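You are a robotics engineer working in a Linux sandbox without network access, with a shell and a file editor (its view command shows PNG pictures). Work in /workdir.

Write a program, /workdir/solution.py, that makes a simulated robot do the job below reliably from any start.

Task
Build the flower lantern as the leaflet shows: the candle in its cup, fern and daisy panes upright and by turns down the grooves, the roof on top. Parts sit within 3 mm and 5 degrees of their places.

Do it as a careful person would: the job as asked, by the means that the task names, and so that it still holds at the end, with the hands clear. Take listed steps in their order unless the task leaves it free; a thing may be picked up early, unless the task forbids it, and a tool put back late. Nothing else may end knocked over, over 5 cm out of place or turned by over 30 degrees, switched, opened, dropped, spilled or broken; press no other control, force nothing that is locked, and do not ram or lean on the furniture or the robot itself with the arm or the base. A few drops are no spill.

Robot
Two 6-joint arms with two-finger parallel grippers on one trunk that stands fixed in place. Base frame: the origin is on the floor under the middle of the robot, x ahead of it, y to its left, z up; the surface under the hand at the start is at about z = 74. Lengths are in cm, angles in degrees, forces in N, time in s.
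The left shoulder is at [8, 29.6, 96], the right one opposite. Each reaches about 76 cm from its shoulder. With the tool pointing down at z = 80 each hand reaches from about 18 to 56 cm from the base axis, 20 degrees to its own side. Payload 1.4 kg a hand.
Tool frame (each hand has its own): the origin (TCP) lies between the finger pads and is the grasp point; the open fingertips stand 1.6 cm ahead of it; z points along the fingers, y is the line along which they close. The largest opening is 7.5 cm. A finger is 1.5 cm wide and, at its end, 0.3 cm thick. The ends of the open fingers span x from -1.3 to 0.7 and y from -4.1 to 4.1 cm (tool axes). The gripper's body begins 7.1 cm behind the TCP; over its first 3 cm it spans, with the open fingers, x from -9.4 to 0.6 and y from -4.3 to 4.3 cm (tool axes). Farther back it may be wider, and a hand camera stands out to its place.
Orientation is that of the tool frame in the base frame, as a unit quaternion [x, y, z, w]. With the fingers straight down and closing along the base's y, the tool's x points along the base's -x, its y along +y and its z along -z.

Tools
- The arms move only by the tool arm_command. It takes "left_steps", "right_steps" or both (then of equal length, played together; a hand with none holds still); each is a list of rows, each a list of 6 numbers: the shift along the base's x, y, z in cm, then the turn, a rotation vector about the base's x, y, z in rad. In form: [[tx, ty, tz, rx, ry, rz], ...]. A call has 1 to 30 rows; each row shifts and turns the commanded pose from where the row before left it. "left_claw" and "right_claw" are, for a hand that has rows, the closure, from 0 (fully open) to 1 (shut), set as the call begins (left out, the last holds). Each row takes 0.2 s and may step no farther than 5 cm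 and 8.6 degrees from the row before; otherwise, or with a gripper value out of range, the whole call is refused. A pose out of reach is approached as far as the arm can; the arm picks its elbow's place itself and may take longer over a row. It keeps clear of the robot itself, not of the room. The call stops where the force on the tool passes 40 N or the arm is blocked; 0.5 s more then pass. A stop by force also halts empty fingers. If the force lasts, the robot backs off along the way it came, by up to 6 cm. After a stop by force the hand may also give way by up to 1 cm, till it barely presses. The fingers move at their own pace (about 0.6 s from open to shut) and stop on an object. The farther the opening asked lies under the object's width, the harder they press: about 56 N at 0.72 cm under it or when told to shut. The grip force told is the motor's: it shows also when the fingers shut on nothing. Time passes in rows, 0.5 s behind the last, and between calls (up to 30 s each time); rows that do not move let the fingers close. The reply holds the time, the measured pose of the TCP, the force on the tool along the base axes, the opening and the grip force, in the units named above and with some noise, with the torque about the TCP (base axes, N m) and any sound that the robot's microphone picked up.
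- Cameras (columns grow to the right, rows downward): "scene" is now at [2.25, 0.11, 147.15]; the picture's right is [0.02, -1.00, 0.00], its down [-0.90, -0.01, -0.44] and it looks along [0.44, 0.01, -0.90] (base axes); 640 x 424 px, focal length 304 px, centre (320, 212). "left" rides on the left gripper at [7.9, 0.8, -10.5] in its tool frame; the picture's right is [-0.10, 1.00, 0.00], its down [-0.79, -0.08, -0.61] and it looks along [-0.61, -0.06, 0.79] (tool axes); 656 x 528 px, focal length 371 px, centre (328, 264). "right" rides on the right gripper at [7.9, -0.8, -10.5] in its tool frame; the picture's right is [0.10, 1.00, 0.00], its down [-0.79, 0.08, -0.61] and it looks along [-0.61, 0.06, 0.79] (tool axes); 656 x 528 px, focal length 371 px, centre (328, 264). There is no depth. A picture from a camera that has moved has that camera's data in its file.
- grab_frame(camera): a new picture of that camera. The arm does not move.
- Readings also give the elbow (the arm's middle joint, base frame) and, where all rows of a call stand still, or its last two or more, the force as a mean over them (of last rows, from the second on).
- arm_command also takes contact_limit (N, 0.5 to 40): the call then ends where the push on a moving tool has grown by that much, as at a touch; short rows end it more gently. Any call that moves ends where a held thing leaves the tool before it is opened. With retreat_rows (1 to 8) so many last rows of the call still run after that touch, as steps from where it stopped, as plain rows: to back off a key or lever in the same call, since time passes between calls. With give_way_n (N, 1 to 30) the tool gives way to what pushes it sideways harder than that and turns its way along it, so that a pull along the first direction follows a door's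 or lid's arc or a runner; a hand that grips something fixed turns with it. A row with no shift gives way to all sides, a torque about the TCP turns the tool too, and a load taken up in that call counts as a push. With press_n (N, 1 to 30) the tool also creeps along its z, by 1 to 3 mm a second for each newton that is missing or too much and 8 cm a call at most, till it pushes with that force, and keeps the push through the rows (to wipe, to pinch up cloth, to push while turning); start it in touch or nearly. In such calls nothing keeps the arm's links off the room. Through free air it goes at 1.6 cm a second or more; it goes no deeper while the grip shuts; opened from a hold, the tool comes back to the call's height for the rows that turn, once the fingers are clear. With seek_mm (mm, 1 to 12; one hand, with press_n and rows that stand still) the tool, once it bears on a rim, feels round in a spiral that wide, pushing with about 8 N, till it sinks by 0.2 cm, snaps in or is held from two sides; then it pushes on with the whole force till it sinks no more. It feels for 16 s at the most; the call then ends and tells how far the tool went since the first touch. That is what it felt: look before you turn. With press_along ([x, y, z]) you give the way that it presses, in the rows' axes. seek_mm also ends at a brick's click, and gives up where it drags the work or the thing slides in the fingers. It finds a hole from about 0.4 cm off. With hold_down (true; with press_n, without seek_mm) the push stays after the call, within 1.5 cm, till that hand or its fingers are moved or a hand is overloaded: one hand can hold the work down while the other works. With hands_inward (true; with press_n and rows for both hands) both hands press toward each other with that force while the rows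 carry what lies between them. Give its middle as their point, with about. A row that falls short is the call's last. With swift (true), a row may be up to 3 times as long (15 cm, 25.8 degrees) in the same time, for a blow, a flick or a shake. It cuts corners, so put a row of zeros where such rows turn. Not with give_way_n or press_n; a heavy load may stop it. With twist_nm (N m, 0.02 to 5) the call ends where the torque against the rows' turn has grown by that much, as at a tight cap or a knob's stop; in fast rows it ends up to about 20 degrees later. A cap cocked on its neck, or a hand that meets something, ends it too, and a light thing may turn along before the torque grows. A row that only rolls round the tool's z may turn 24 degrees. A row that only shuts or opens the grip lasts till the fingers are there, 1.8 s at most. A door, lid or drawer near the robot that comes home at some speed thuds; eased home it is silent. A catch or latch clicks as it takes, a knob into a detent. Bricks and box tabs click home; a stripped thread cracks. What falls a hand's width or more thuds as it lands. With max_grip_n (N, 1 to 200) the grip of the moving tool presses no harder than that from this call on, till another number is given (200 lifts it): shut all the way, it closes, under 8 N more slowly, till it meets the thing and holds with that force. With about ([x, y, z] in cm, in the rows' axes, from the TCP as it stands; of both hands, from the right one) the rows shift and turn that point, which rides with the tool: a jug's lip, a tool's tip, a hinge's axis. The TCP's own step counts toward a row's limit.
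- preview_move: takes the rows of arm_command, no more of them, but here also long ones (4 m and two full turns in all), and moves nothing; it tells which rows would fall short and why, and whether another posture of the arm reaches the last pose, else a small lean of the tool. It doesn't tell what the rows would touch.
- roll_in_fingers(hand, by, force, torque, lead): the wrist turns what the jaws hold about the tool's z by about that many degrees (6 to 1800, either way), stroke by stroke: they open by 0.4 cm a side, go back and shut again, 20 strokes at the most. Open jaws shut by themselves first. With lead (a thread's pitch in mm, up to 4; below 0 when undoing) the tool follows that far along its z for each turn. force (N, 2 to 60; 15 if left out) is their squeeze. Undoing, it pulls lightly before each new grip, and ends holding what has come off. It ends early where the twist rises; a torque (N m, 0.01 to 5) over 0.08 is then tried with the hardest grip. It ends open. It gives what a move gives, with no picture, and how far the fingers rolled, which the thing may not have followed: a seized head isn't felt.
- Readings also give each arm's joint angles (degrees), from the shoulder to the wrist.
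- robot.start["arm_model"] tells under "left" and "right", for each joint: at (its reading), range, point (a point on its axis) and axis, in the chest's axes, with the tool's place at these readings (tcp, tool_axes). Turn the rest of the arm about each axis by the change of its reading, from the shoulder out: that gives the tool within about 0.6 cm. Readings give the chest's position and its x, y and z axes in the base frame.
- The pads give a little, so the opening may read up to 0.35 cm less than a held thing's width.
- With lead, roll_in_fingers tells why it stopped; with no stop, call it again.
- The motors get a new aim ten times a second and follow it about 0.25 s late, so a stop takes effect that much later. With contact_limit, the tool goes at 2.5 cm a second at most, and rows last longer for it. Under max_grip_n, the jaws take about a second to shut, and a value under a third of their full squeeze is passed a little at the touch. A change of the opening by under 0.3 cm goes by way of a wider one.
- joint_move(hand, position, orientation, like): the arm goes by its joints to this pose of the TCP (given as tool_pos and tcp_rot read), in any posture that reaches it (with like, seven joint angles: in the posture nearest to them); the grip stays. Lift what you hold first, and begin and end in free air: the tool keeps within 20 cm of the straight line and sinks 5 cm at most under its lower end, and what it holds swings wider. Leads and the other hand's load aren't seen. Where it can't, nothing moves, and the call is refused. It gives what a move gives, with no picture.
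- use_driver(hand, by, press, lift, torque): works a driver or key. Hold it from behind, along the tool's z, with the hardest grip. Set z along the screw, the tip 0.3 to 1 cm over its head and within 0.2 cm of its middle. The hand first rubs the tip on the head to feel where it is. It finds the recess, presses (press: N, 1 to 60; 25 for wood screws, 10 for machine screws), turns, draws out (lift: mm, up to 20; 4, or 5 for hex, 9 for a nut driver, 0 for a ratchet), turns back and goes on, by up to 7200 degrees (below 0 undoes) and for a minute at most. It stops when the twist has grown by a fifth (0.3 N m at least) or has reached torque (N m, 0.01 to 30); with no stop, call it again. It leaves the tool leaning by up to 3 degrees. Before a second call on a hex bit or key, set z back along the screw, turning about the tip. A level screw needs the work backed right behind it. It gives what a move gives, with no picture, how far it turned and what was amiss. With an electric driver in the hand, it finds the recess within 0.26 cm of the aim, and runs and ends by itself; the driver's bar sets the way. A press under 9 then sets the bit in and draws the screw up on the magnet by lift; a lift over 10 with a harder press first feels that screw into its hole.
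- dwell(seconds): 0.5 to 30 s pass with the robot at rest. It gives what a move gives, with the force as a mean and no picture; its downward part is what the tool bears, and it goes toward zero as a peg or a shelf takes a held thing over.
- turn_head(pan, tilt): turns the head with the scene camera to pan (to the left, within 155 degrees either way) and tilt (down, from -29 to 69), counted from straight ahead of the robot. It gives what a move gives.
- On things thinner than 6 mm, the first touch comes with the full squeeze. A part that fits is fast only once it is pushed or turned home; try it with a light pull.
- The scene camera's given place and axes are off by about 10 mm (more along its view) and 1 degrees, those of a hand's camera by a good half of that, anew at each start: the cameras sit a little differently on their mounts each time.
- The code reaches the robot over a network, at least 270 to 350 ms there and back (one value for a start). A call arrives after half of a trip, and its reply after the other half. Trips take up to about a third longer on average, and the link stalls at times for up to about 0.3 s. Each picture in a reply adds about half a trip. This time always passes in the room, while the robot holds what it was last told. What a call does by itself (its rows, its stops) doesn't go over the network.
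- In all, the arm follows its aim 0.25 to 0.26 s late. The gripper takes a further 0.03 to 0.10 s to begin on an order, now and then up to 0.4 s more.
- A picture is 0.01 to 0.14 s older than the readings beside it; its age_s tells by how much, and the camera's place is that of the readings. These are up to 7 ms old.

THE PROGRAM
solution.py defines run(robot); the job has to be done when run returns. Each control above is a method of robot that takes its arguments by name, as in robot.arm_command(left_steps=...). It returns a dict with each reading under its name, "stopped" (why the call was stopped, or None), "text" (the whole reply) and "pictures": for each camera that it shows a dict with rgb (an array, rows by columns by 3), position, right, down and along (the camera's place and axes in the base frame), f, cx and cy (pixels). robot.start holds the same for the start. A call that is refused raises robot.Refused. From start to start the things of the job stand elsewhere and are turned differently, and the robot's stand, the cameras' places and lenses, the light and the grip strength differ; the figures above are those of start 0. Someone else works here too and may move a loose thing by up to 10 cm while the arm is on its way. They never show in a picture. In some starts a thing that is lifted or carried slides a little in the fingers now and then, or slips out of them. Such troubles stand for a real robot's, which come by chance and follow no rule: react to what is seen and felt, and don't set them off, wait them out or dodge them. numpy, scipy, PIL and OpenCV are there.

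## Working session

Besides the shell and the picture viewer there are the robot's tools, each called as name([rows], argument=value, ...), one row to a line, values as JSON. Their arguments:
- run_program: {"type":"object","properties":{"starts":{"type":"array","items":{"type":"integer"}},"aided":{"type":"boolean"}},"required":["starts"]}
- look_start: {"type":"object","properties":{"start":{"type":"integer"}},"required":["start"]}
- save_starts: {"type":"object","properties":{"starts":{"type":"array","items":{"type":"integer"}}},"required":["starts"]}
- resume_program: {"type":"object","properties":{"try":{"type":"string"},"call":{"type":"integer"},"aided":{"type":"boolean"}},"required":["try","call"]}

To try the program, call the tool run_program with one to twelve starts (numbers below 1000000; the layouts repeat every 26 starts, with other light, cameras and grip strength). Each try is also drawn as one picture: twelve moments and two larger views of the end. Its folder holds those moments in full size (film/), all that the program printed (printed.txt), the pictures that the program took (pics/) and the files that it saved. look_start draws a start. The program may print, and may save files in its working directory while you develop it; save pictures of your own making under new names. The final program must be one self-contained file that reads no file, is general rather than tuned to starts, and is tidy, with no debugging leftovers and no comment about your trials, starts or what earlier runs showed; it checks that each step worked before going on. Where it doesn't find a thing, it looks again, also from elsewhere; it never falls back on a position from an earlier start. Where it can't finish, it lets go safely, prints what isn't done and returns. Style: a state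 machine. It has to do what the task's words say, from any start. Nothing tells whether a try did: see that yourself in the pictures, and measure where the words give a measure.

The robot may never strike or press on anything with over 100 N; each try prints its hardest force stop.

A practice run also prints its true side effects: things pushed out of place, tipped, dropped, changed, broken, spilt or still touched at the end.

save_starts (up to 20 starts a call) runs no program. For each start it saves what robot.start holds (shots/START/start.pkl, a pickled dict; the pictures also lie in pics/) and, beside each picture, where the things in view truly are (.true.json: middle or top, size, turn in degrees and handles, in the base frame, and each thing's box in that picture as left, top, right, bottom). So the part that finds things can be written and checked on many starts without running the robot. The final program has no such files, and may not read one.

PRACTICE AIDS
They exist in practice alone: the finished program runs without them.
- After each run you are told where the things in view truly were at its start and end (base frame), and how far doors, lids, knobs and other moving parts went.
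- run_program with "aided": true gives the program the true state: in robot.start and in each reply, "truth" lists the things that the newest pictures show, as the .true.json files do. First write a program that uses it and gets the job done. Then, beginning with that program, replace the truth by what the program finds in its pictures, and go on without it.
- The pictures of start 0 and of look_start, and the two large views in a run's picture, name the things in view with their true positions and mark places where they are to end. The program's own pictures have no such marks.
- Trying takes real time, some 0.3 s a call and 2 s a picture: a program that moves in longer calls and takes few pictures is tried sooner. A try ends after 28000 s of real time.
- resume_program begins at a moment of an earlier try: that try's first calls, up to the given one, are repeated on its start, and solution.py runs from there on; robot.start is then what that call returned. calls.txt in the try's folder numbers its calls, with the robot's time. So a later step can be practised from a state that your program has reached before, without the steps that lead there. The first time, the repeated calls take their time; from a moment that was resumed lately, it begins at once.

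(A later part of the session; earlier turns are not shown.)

View /tmp/sheet0.png

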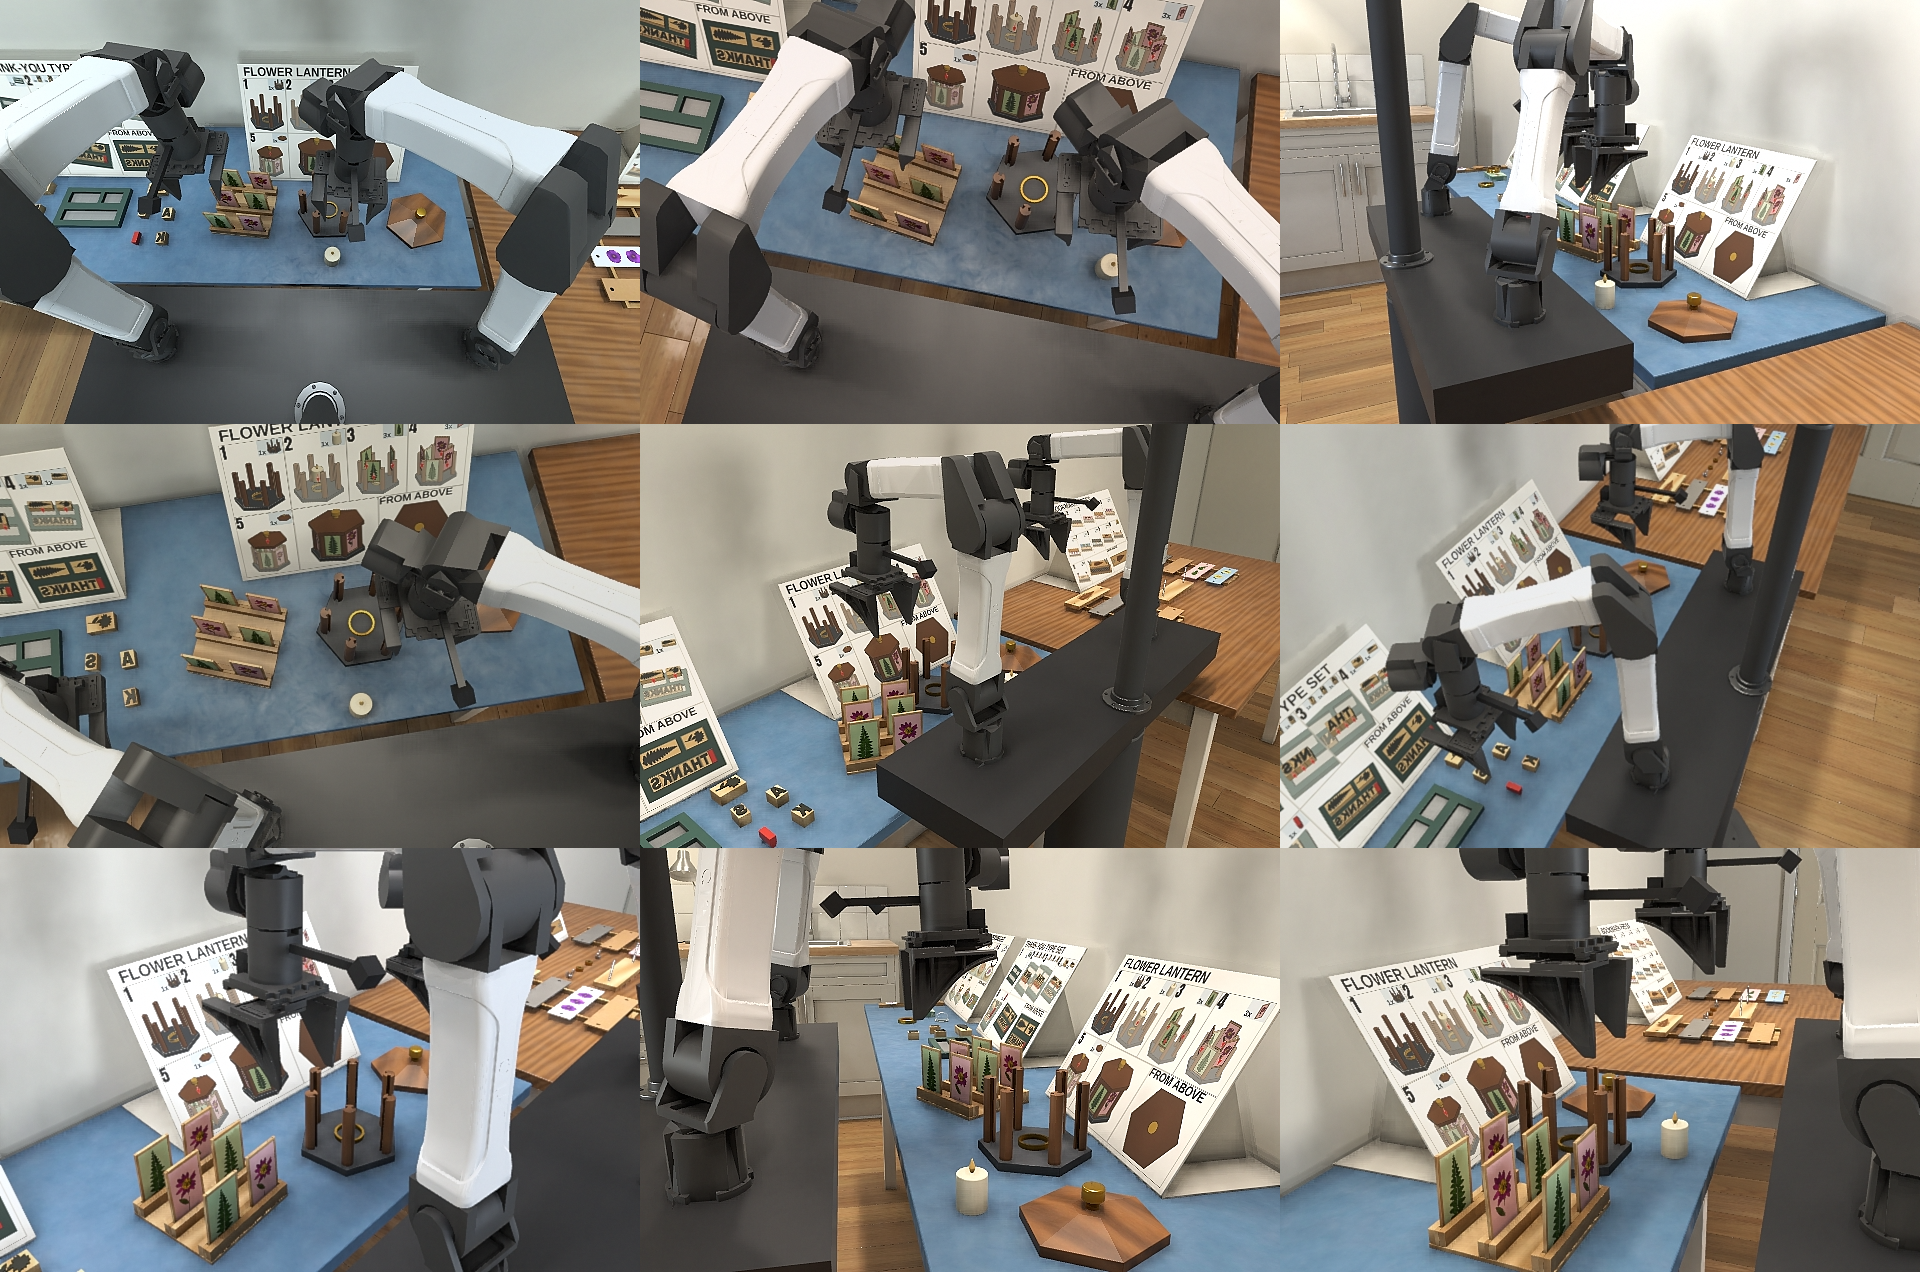

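View /tmp/sheet1.png

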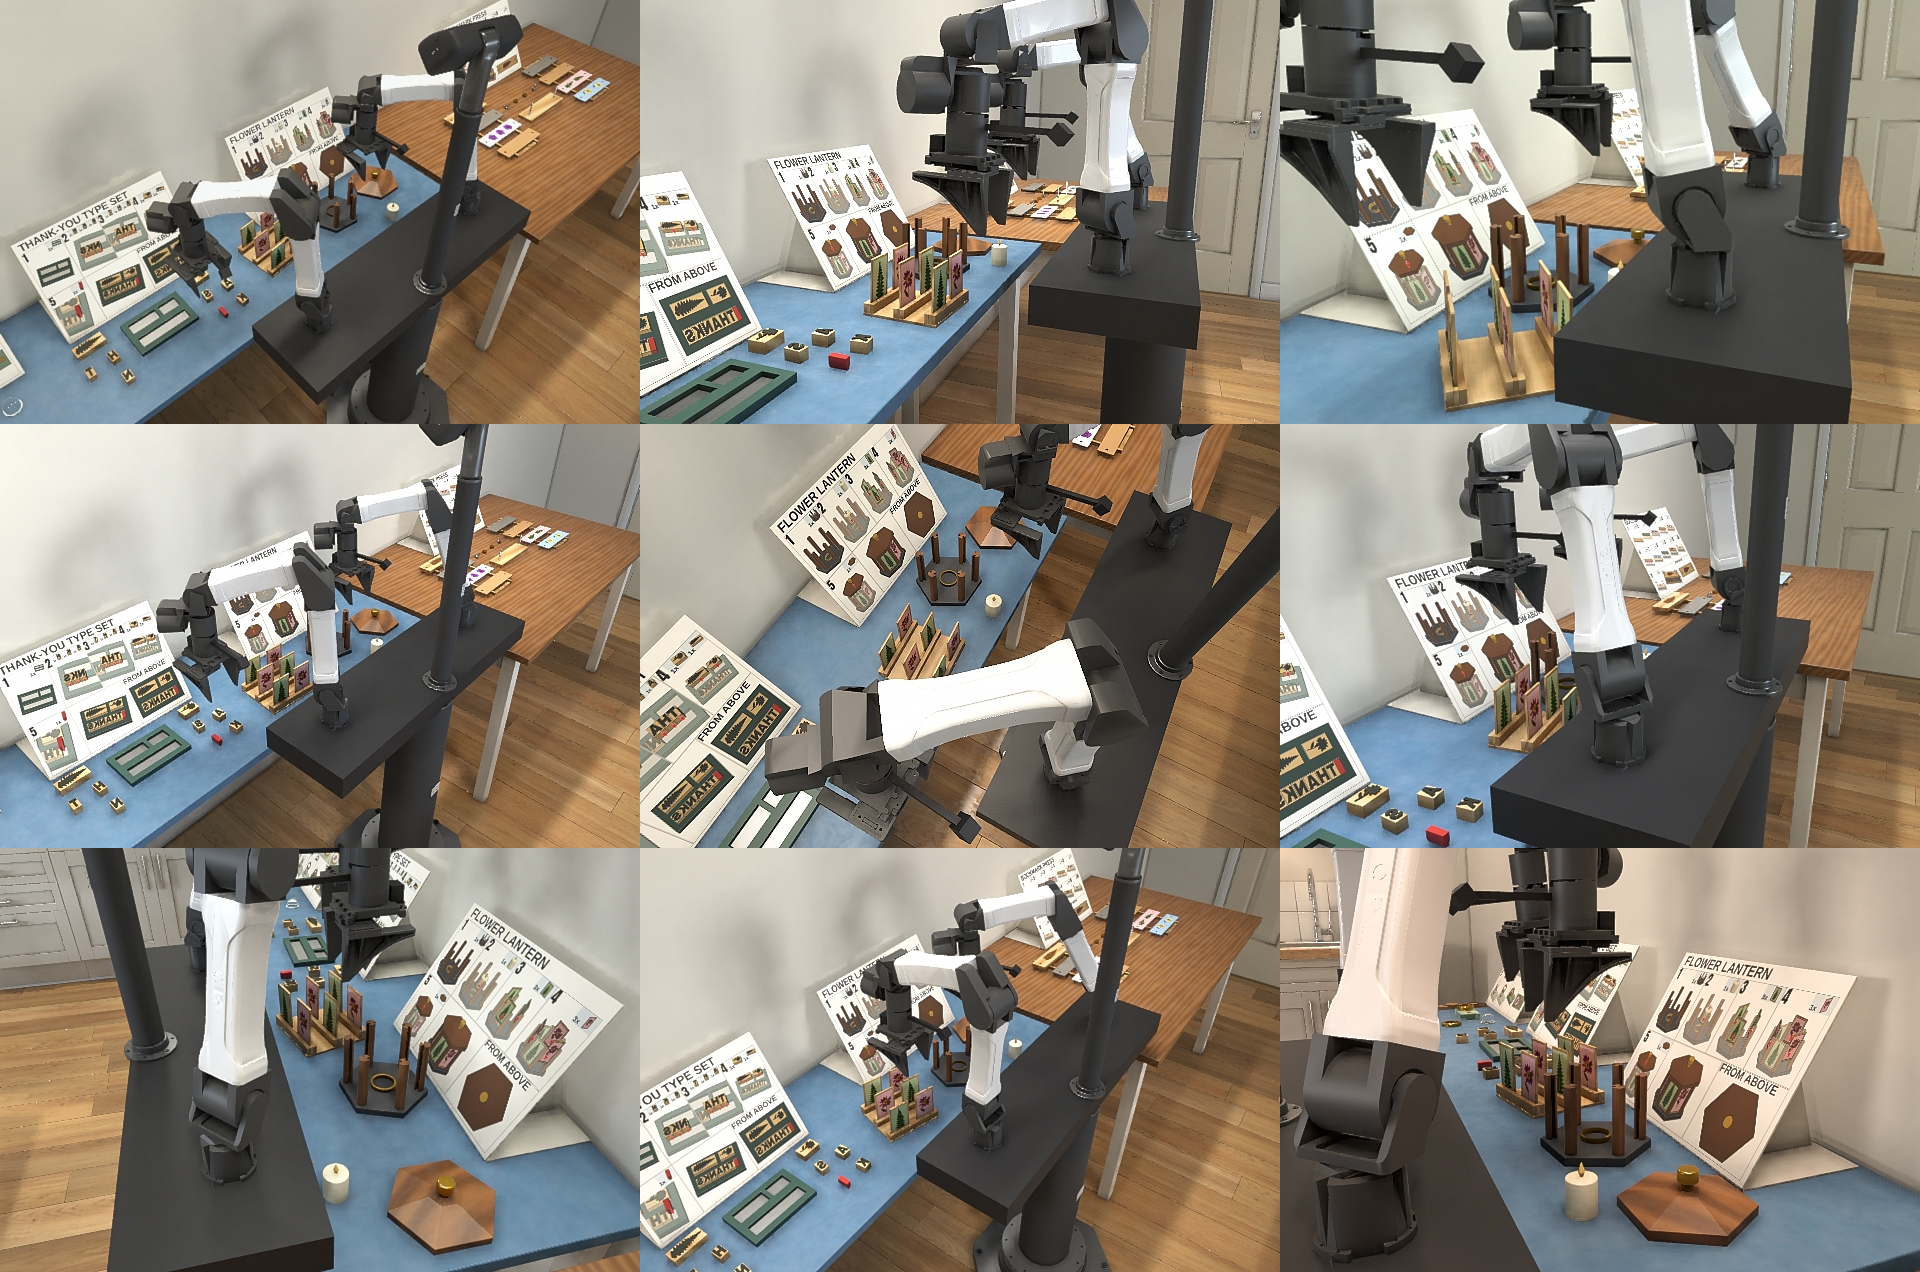

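View /tmp/sheet2.png

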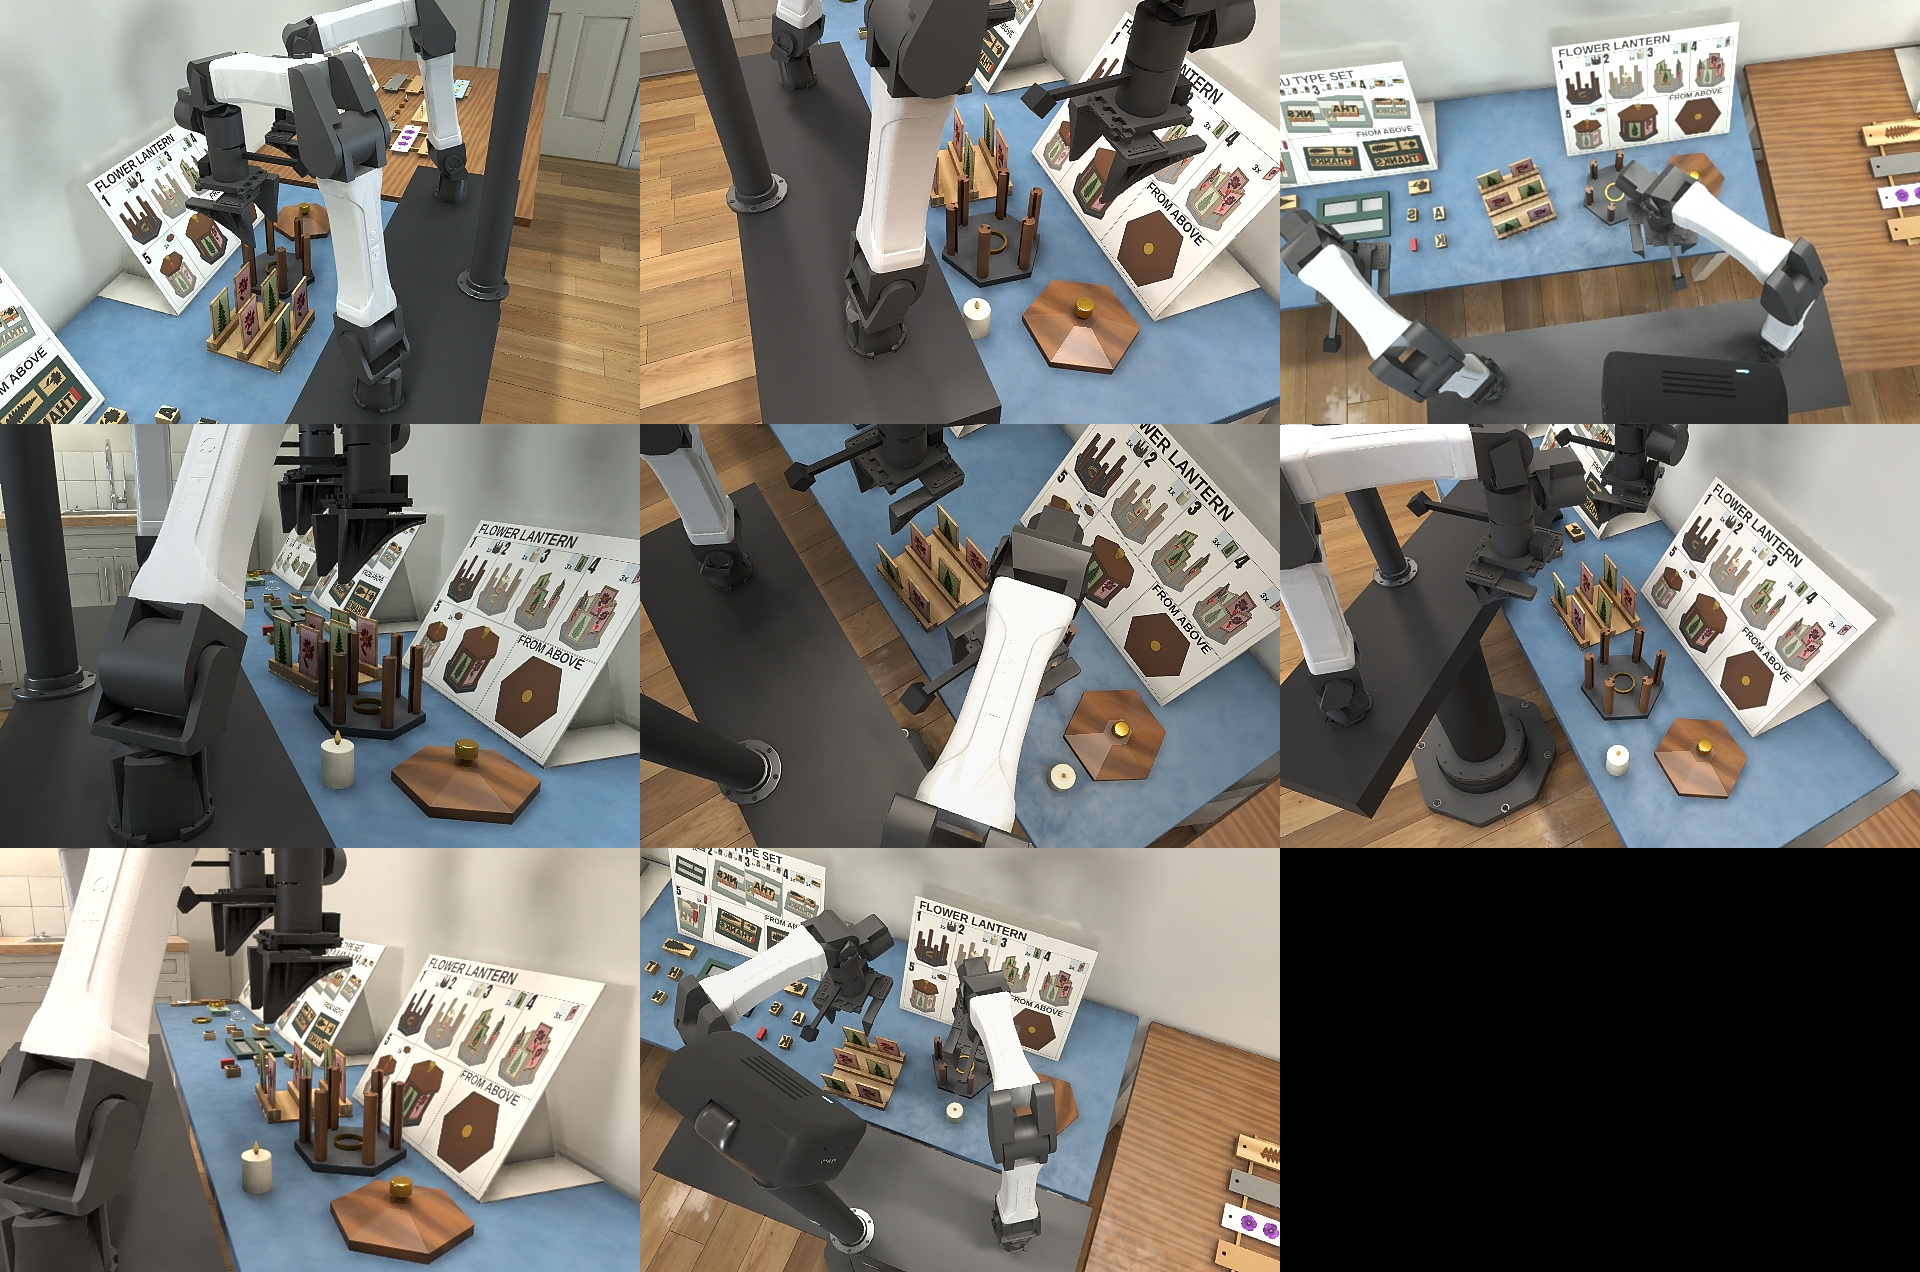

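```bash
cd /workdir; python3 -c "
import pickle,numpy as np
np.set_printoptions(precision=2,suppress=True,linewidth=200)
for s in range(26):
    S=pickle.load(open(f'shots/{s}/start.pkl','rb'))
    p=S['pictures']['scene']
    print(s,p['position'],p['along'],p['f'],p['rgb'].shape,S.get('head pan, tilt'), S['left_tool_pos'],S['right_tool_pos'],S['chest position'],[ (S['pictures'][h]['f'],S['pictures'][h]['rgb'].shape[:2]) for h in ('left','right')])
"
```

```text
0 [  2.25   0.11 147.15] [ 0.44  0.01 -0.9 ] 304.4 (424, 640, 3) [0.9, 64.0] [31.38, 23.85, 97.58] [26.86, -4.1, 97.7] [0.02, -0.01, 96.0] [(371.2, (528, 656)), (371.2, (528, 656))]
1 [  9.36   5.26 171.97] [ 0.24  0.05 -0.97] 582.5 (424, 640, 3) None [31.96, 23.21, 97.66] [26.16, -7.96, 97.68] [-0.0, 0.01, 95.99] [(371.2, (528, 656)), (371.2, (528, 656))]
2 [ -15.56 -101.23  119.32] [ 0.41  0.88 -0.25] 582.5 (424, 640, 3) None [32.82, 22.11, 97.59] [26.97, -3.48, 97.73] [-0.0, 0.01, 95.99] [(371.2, (528, 656)), (371.2, (528, 656))]
3 [  7.79  19.96 175.55] [ 0.28 -0.05 -0.96] 582.5 (424, 640, 3) None [18.15, 52.95, 97.57] [27.33, 2.06, 97.66] [0.0, -0.02, 96.0] [(371.2, (528, 656)), (371.2, (528, 656))]
4 [-39.53  90.48 140.58] [ 0.6  -0.68 -0.42] 582.5 (424, 640, 3) None [28.11, 27.56, 100.99] [30.58, -30.1, 100.92] [-0.0, 0.02, 95.99] [(371.2, (528, 656)), (371.2, (528, 656))]
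5 [-11.56  86.99 174.47] [ 0.31 -0.67 -0.67] 582.5 (424, 640, 3) None [27.57, 43.93, 97.34] [28.23, -17.71, 101.03] [0.01, 0.01, 96.01] [(371.2, (528, 656)), (371.2, (528, 656))]
6 [ -8.51  64.71 132.94] [ 0.58 -0.63 -0.51] 582.5 (424, 640, 3) None [29.36, 26.76, 100.84] [26.97, -1.63, 97.8] [-0.01, 0.0, 96.01] [(371.2, (528, 656)), (371.2, (528, 656))]
7 [ 18.39 -78.92 108.01] [ 0.19  0.95 -0.24] 579.7 (424, 640, 3) None [33.31, 21.23, 97.62] [26.36, -7.48, 97.61] [0.01, 0.0, 96.0] [(371.2, (528, 656)), (371.2, (528, 656))]
8 [ 13.63  74.85 110.48] [ 0.33 -0.9  -0.28] 582.5 (424, 640, 3) None [32.07, 23.12, 97.57] [26.63, -6.26, 101.11] [0.0, 0.01, 95.99] [(371.2, (528, 656)), (371.2, (528, 656))]
9 [-55.02  87.58 207.23] [ 0.54 -0.48 -0.69] 582.5 (424, 640, 3) None [25.22, 47.62, 97.43] [25.93, -8.75, 100.06] [0.01, 0.01, 95.99] [(371.2, (528, 656)), (371.2, (528, 656))]
10 [ -3.21 126.02 113.29] [ 0.33 -0.93 -0.19] 582.5 (424, 640, 3) None [19.48, 52.01, 97.7] [27.32, -0.09, 97.76] [-0.0, 0.0, 96.0] [(371.2, (528, 656)), (371.2, (528, 656))]
11 [ -4.69  86.51 109.79] [ 0.35 -0.91 -0.23] 582.5 (424, 640, 3) None [31.33, 44.87, 97.61] [27.43, 1.52, 97.7] [-0.0, -0.01, 95.99] [(371.2, (528, 656)), (371.2, (528, 656))]
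12 [-61.97 112.27 181.61] [ 0.56 -0.62 -0.54] 582.5 (424, 640, 3) None [23.5, 49.18, 97.49] [27.05, -4.31, 97.68] [0.0, -0.0, 96.0] [(371.2, (528, 656)), (371.2, (528, 656))]
13 [ 13.45  54.03 164.74] [ 0.24 -0.44 -0.86] 441.8 (424, 640, 3) None [24.62, 48.18, 101.19] [26.73, -5.87, 97.7] [-0.01, -0.01, 96.01] [(371.2, (528, 656)), (371.2, (528, 656))]
14 [-21.72  90.34 123.25] [ 0.43 -0.85 -0.3 ] 582.5 (424, 640, 3) None [31.01, 12.15, 97.7] [29.36, -15.86, 97.67] [-0.01, -0.02, 96.0] [(371.2, (528, 656)), (371.2, (528, 656))]
15 [  6.87 -76.79 134.9 ] [ 0.18  0.79 -0.59] 506.0 (424, 640, 3) None [30.38, 14.0, 100.06] [25.91, -8.3, 102.07] [-0.01, 0.0, 95.99] [(371.2, (528, 656)), (371.2, (528, 656))]
16 [-42.45 109.22 183.69] [ 0.46 -0.63 -0.63] 582.5 (424, 640, 3) None [27.26, 28.65, 97.62] [27.28, -0.17, 97.84] [0.0, 0.02, 96.0] [(371.2, (528, 656)), (371.2, (528, 656))]
17 [  6.82 -70.57 108.54] [ 0.39  0.88 -0.26] 582.5 (424, 640, 3) None [31.39, 24.37, 97.82] [26.86, -4.03, 97.78] [0.0, 0.0, 95.99] [(371.2, (528, 656)), (371.2, (528, 656))]
18 [ -6.32  87.23 149.25] [ 0.31 -0.8  -0.52] 582.5 (424, 640, 3) None [29.72, 15.14, 100.04] [30.46, -13.44, 97.75] [-0.0, -0.01, 96.01] [(371.2, (528, 656)), (371.2, (528, 656))]
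19 [  2.23 -69.92 142.2 ] [ 0.25  0.69 -0.68] 576.4 (424, 640, 3) None [26.42, 6.63, 101.81] [33.89, -26.65, 100.26] [0.0, -0.01, 96.0] [(371.2, (528, 656)), (371.2, (528, 656))]
20 [  2.33   7.99 213.27] [ 0.29 -0.04 -0.96] 582.5 (424, 640, 3) None [23.73, 49.07, 102.34] [26.17, -7.62, 97.79] [0.01, -0.0, 95.98] [(371.2, (528, 656)), (371.2, (528, 656))]
21 [  5.87 -67.06 107.05] [ 0.28  0.93 -0.25] 582.5 (424, 640, 3) None [29.21, 26.54, 100.67] [27.11, 1.41, 97.86] [-0.0, -0.01, 96.0] [(371.2, (528, 656)), (371.2, (528, 656))]
22 [ 12.89 -23.49 169.04] [ 0.18  0.3  -0.94] 582.5 (424, 640, 3) None [28.13, 17.87, 101.49] [25.87, -8.54, 101.73] [0.01, 0.01, 95.98] [(371.2, (528, 656)), (371.2, (528, 656))]
23 [ 55.63 -55.42 154.99] [-0.2   0.59 -0.78] 475.3 (424, 640, 3) None [34.16, 20.11, 97.74] [25.27, -10.09, 103.02] [0.01, 0.02, 95.99] [(371.2, (528, 656)), (371.2, (528, 656))]
24 [ 11.12 -66.69 109.52] [ 0.29  0.92 -0.26] 582.5 (424, 640, 3) None [26.66, 29.2, 102.99] [27.12, 1.57, 97.71] [0.0, -0.02, 95.98] [(371.2, (528, 656)), (371.2, (528, 656))]
25 [-11.57 -23.64 203.61] [ 0.37  0.14 -0.92] 582.5 (424, 640, 3) None [30.22, 14.07, 101.73] [31.26, -11.88, 97.65] [0.0, -0.01, 96.0] [(371.2, (528, 656)), (371.2, (528, 656))]
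```

```bash
cd /workdir; python3 -c "
from PIL import Image
for h in ('left','right'):
    ims=[Image.open(f'shots/{s}/pics/000_{h}.png').resize((328,264)) for s in range(26)]
    W=Image.new('RGB',(328*6,264*5))
    for i,im in enumerate(ims): W.paste(im,(328*(i%6),264*(i//6)))
    W.save(f'/tmp/sheet_{h}.png')
im=Image.open('shots/17/pics/000_scene.png').crop((330,90,600,350)).resize((1350,1300),Image.LANCZOS); im.save('/tmp/a.png')
"
```

```text
(no output)
```

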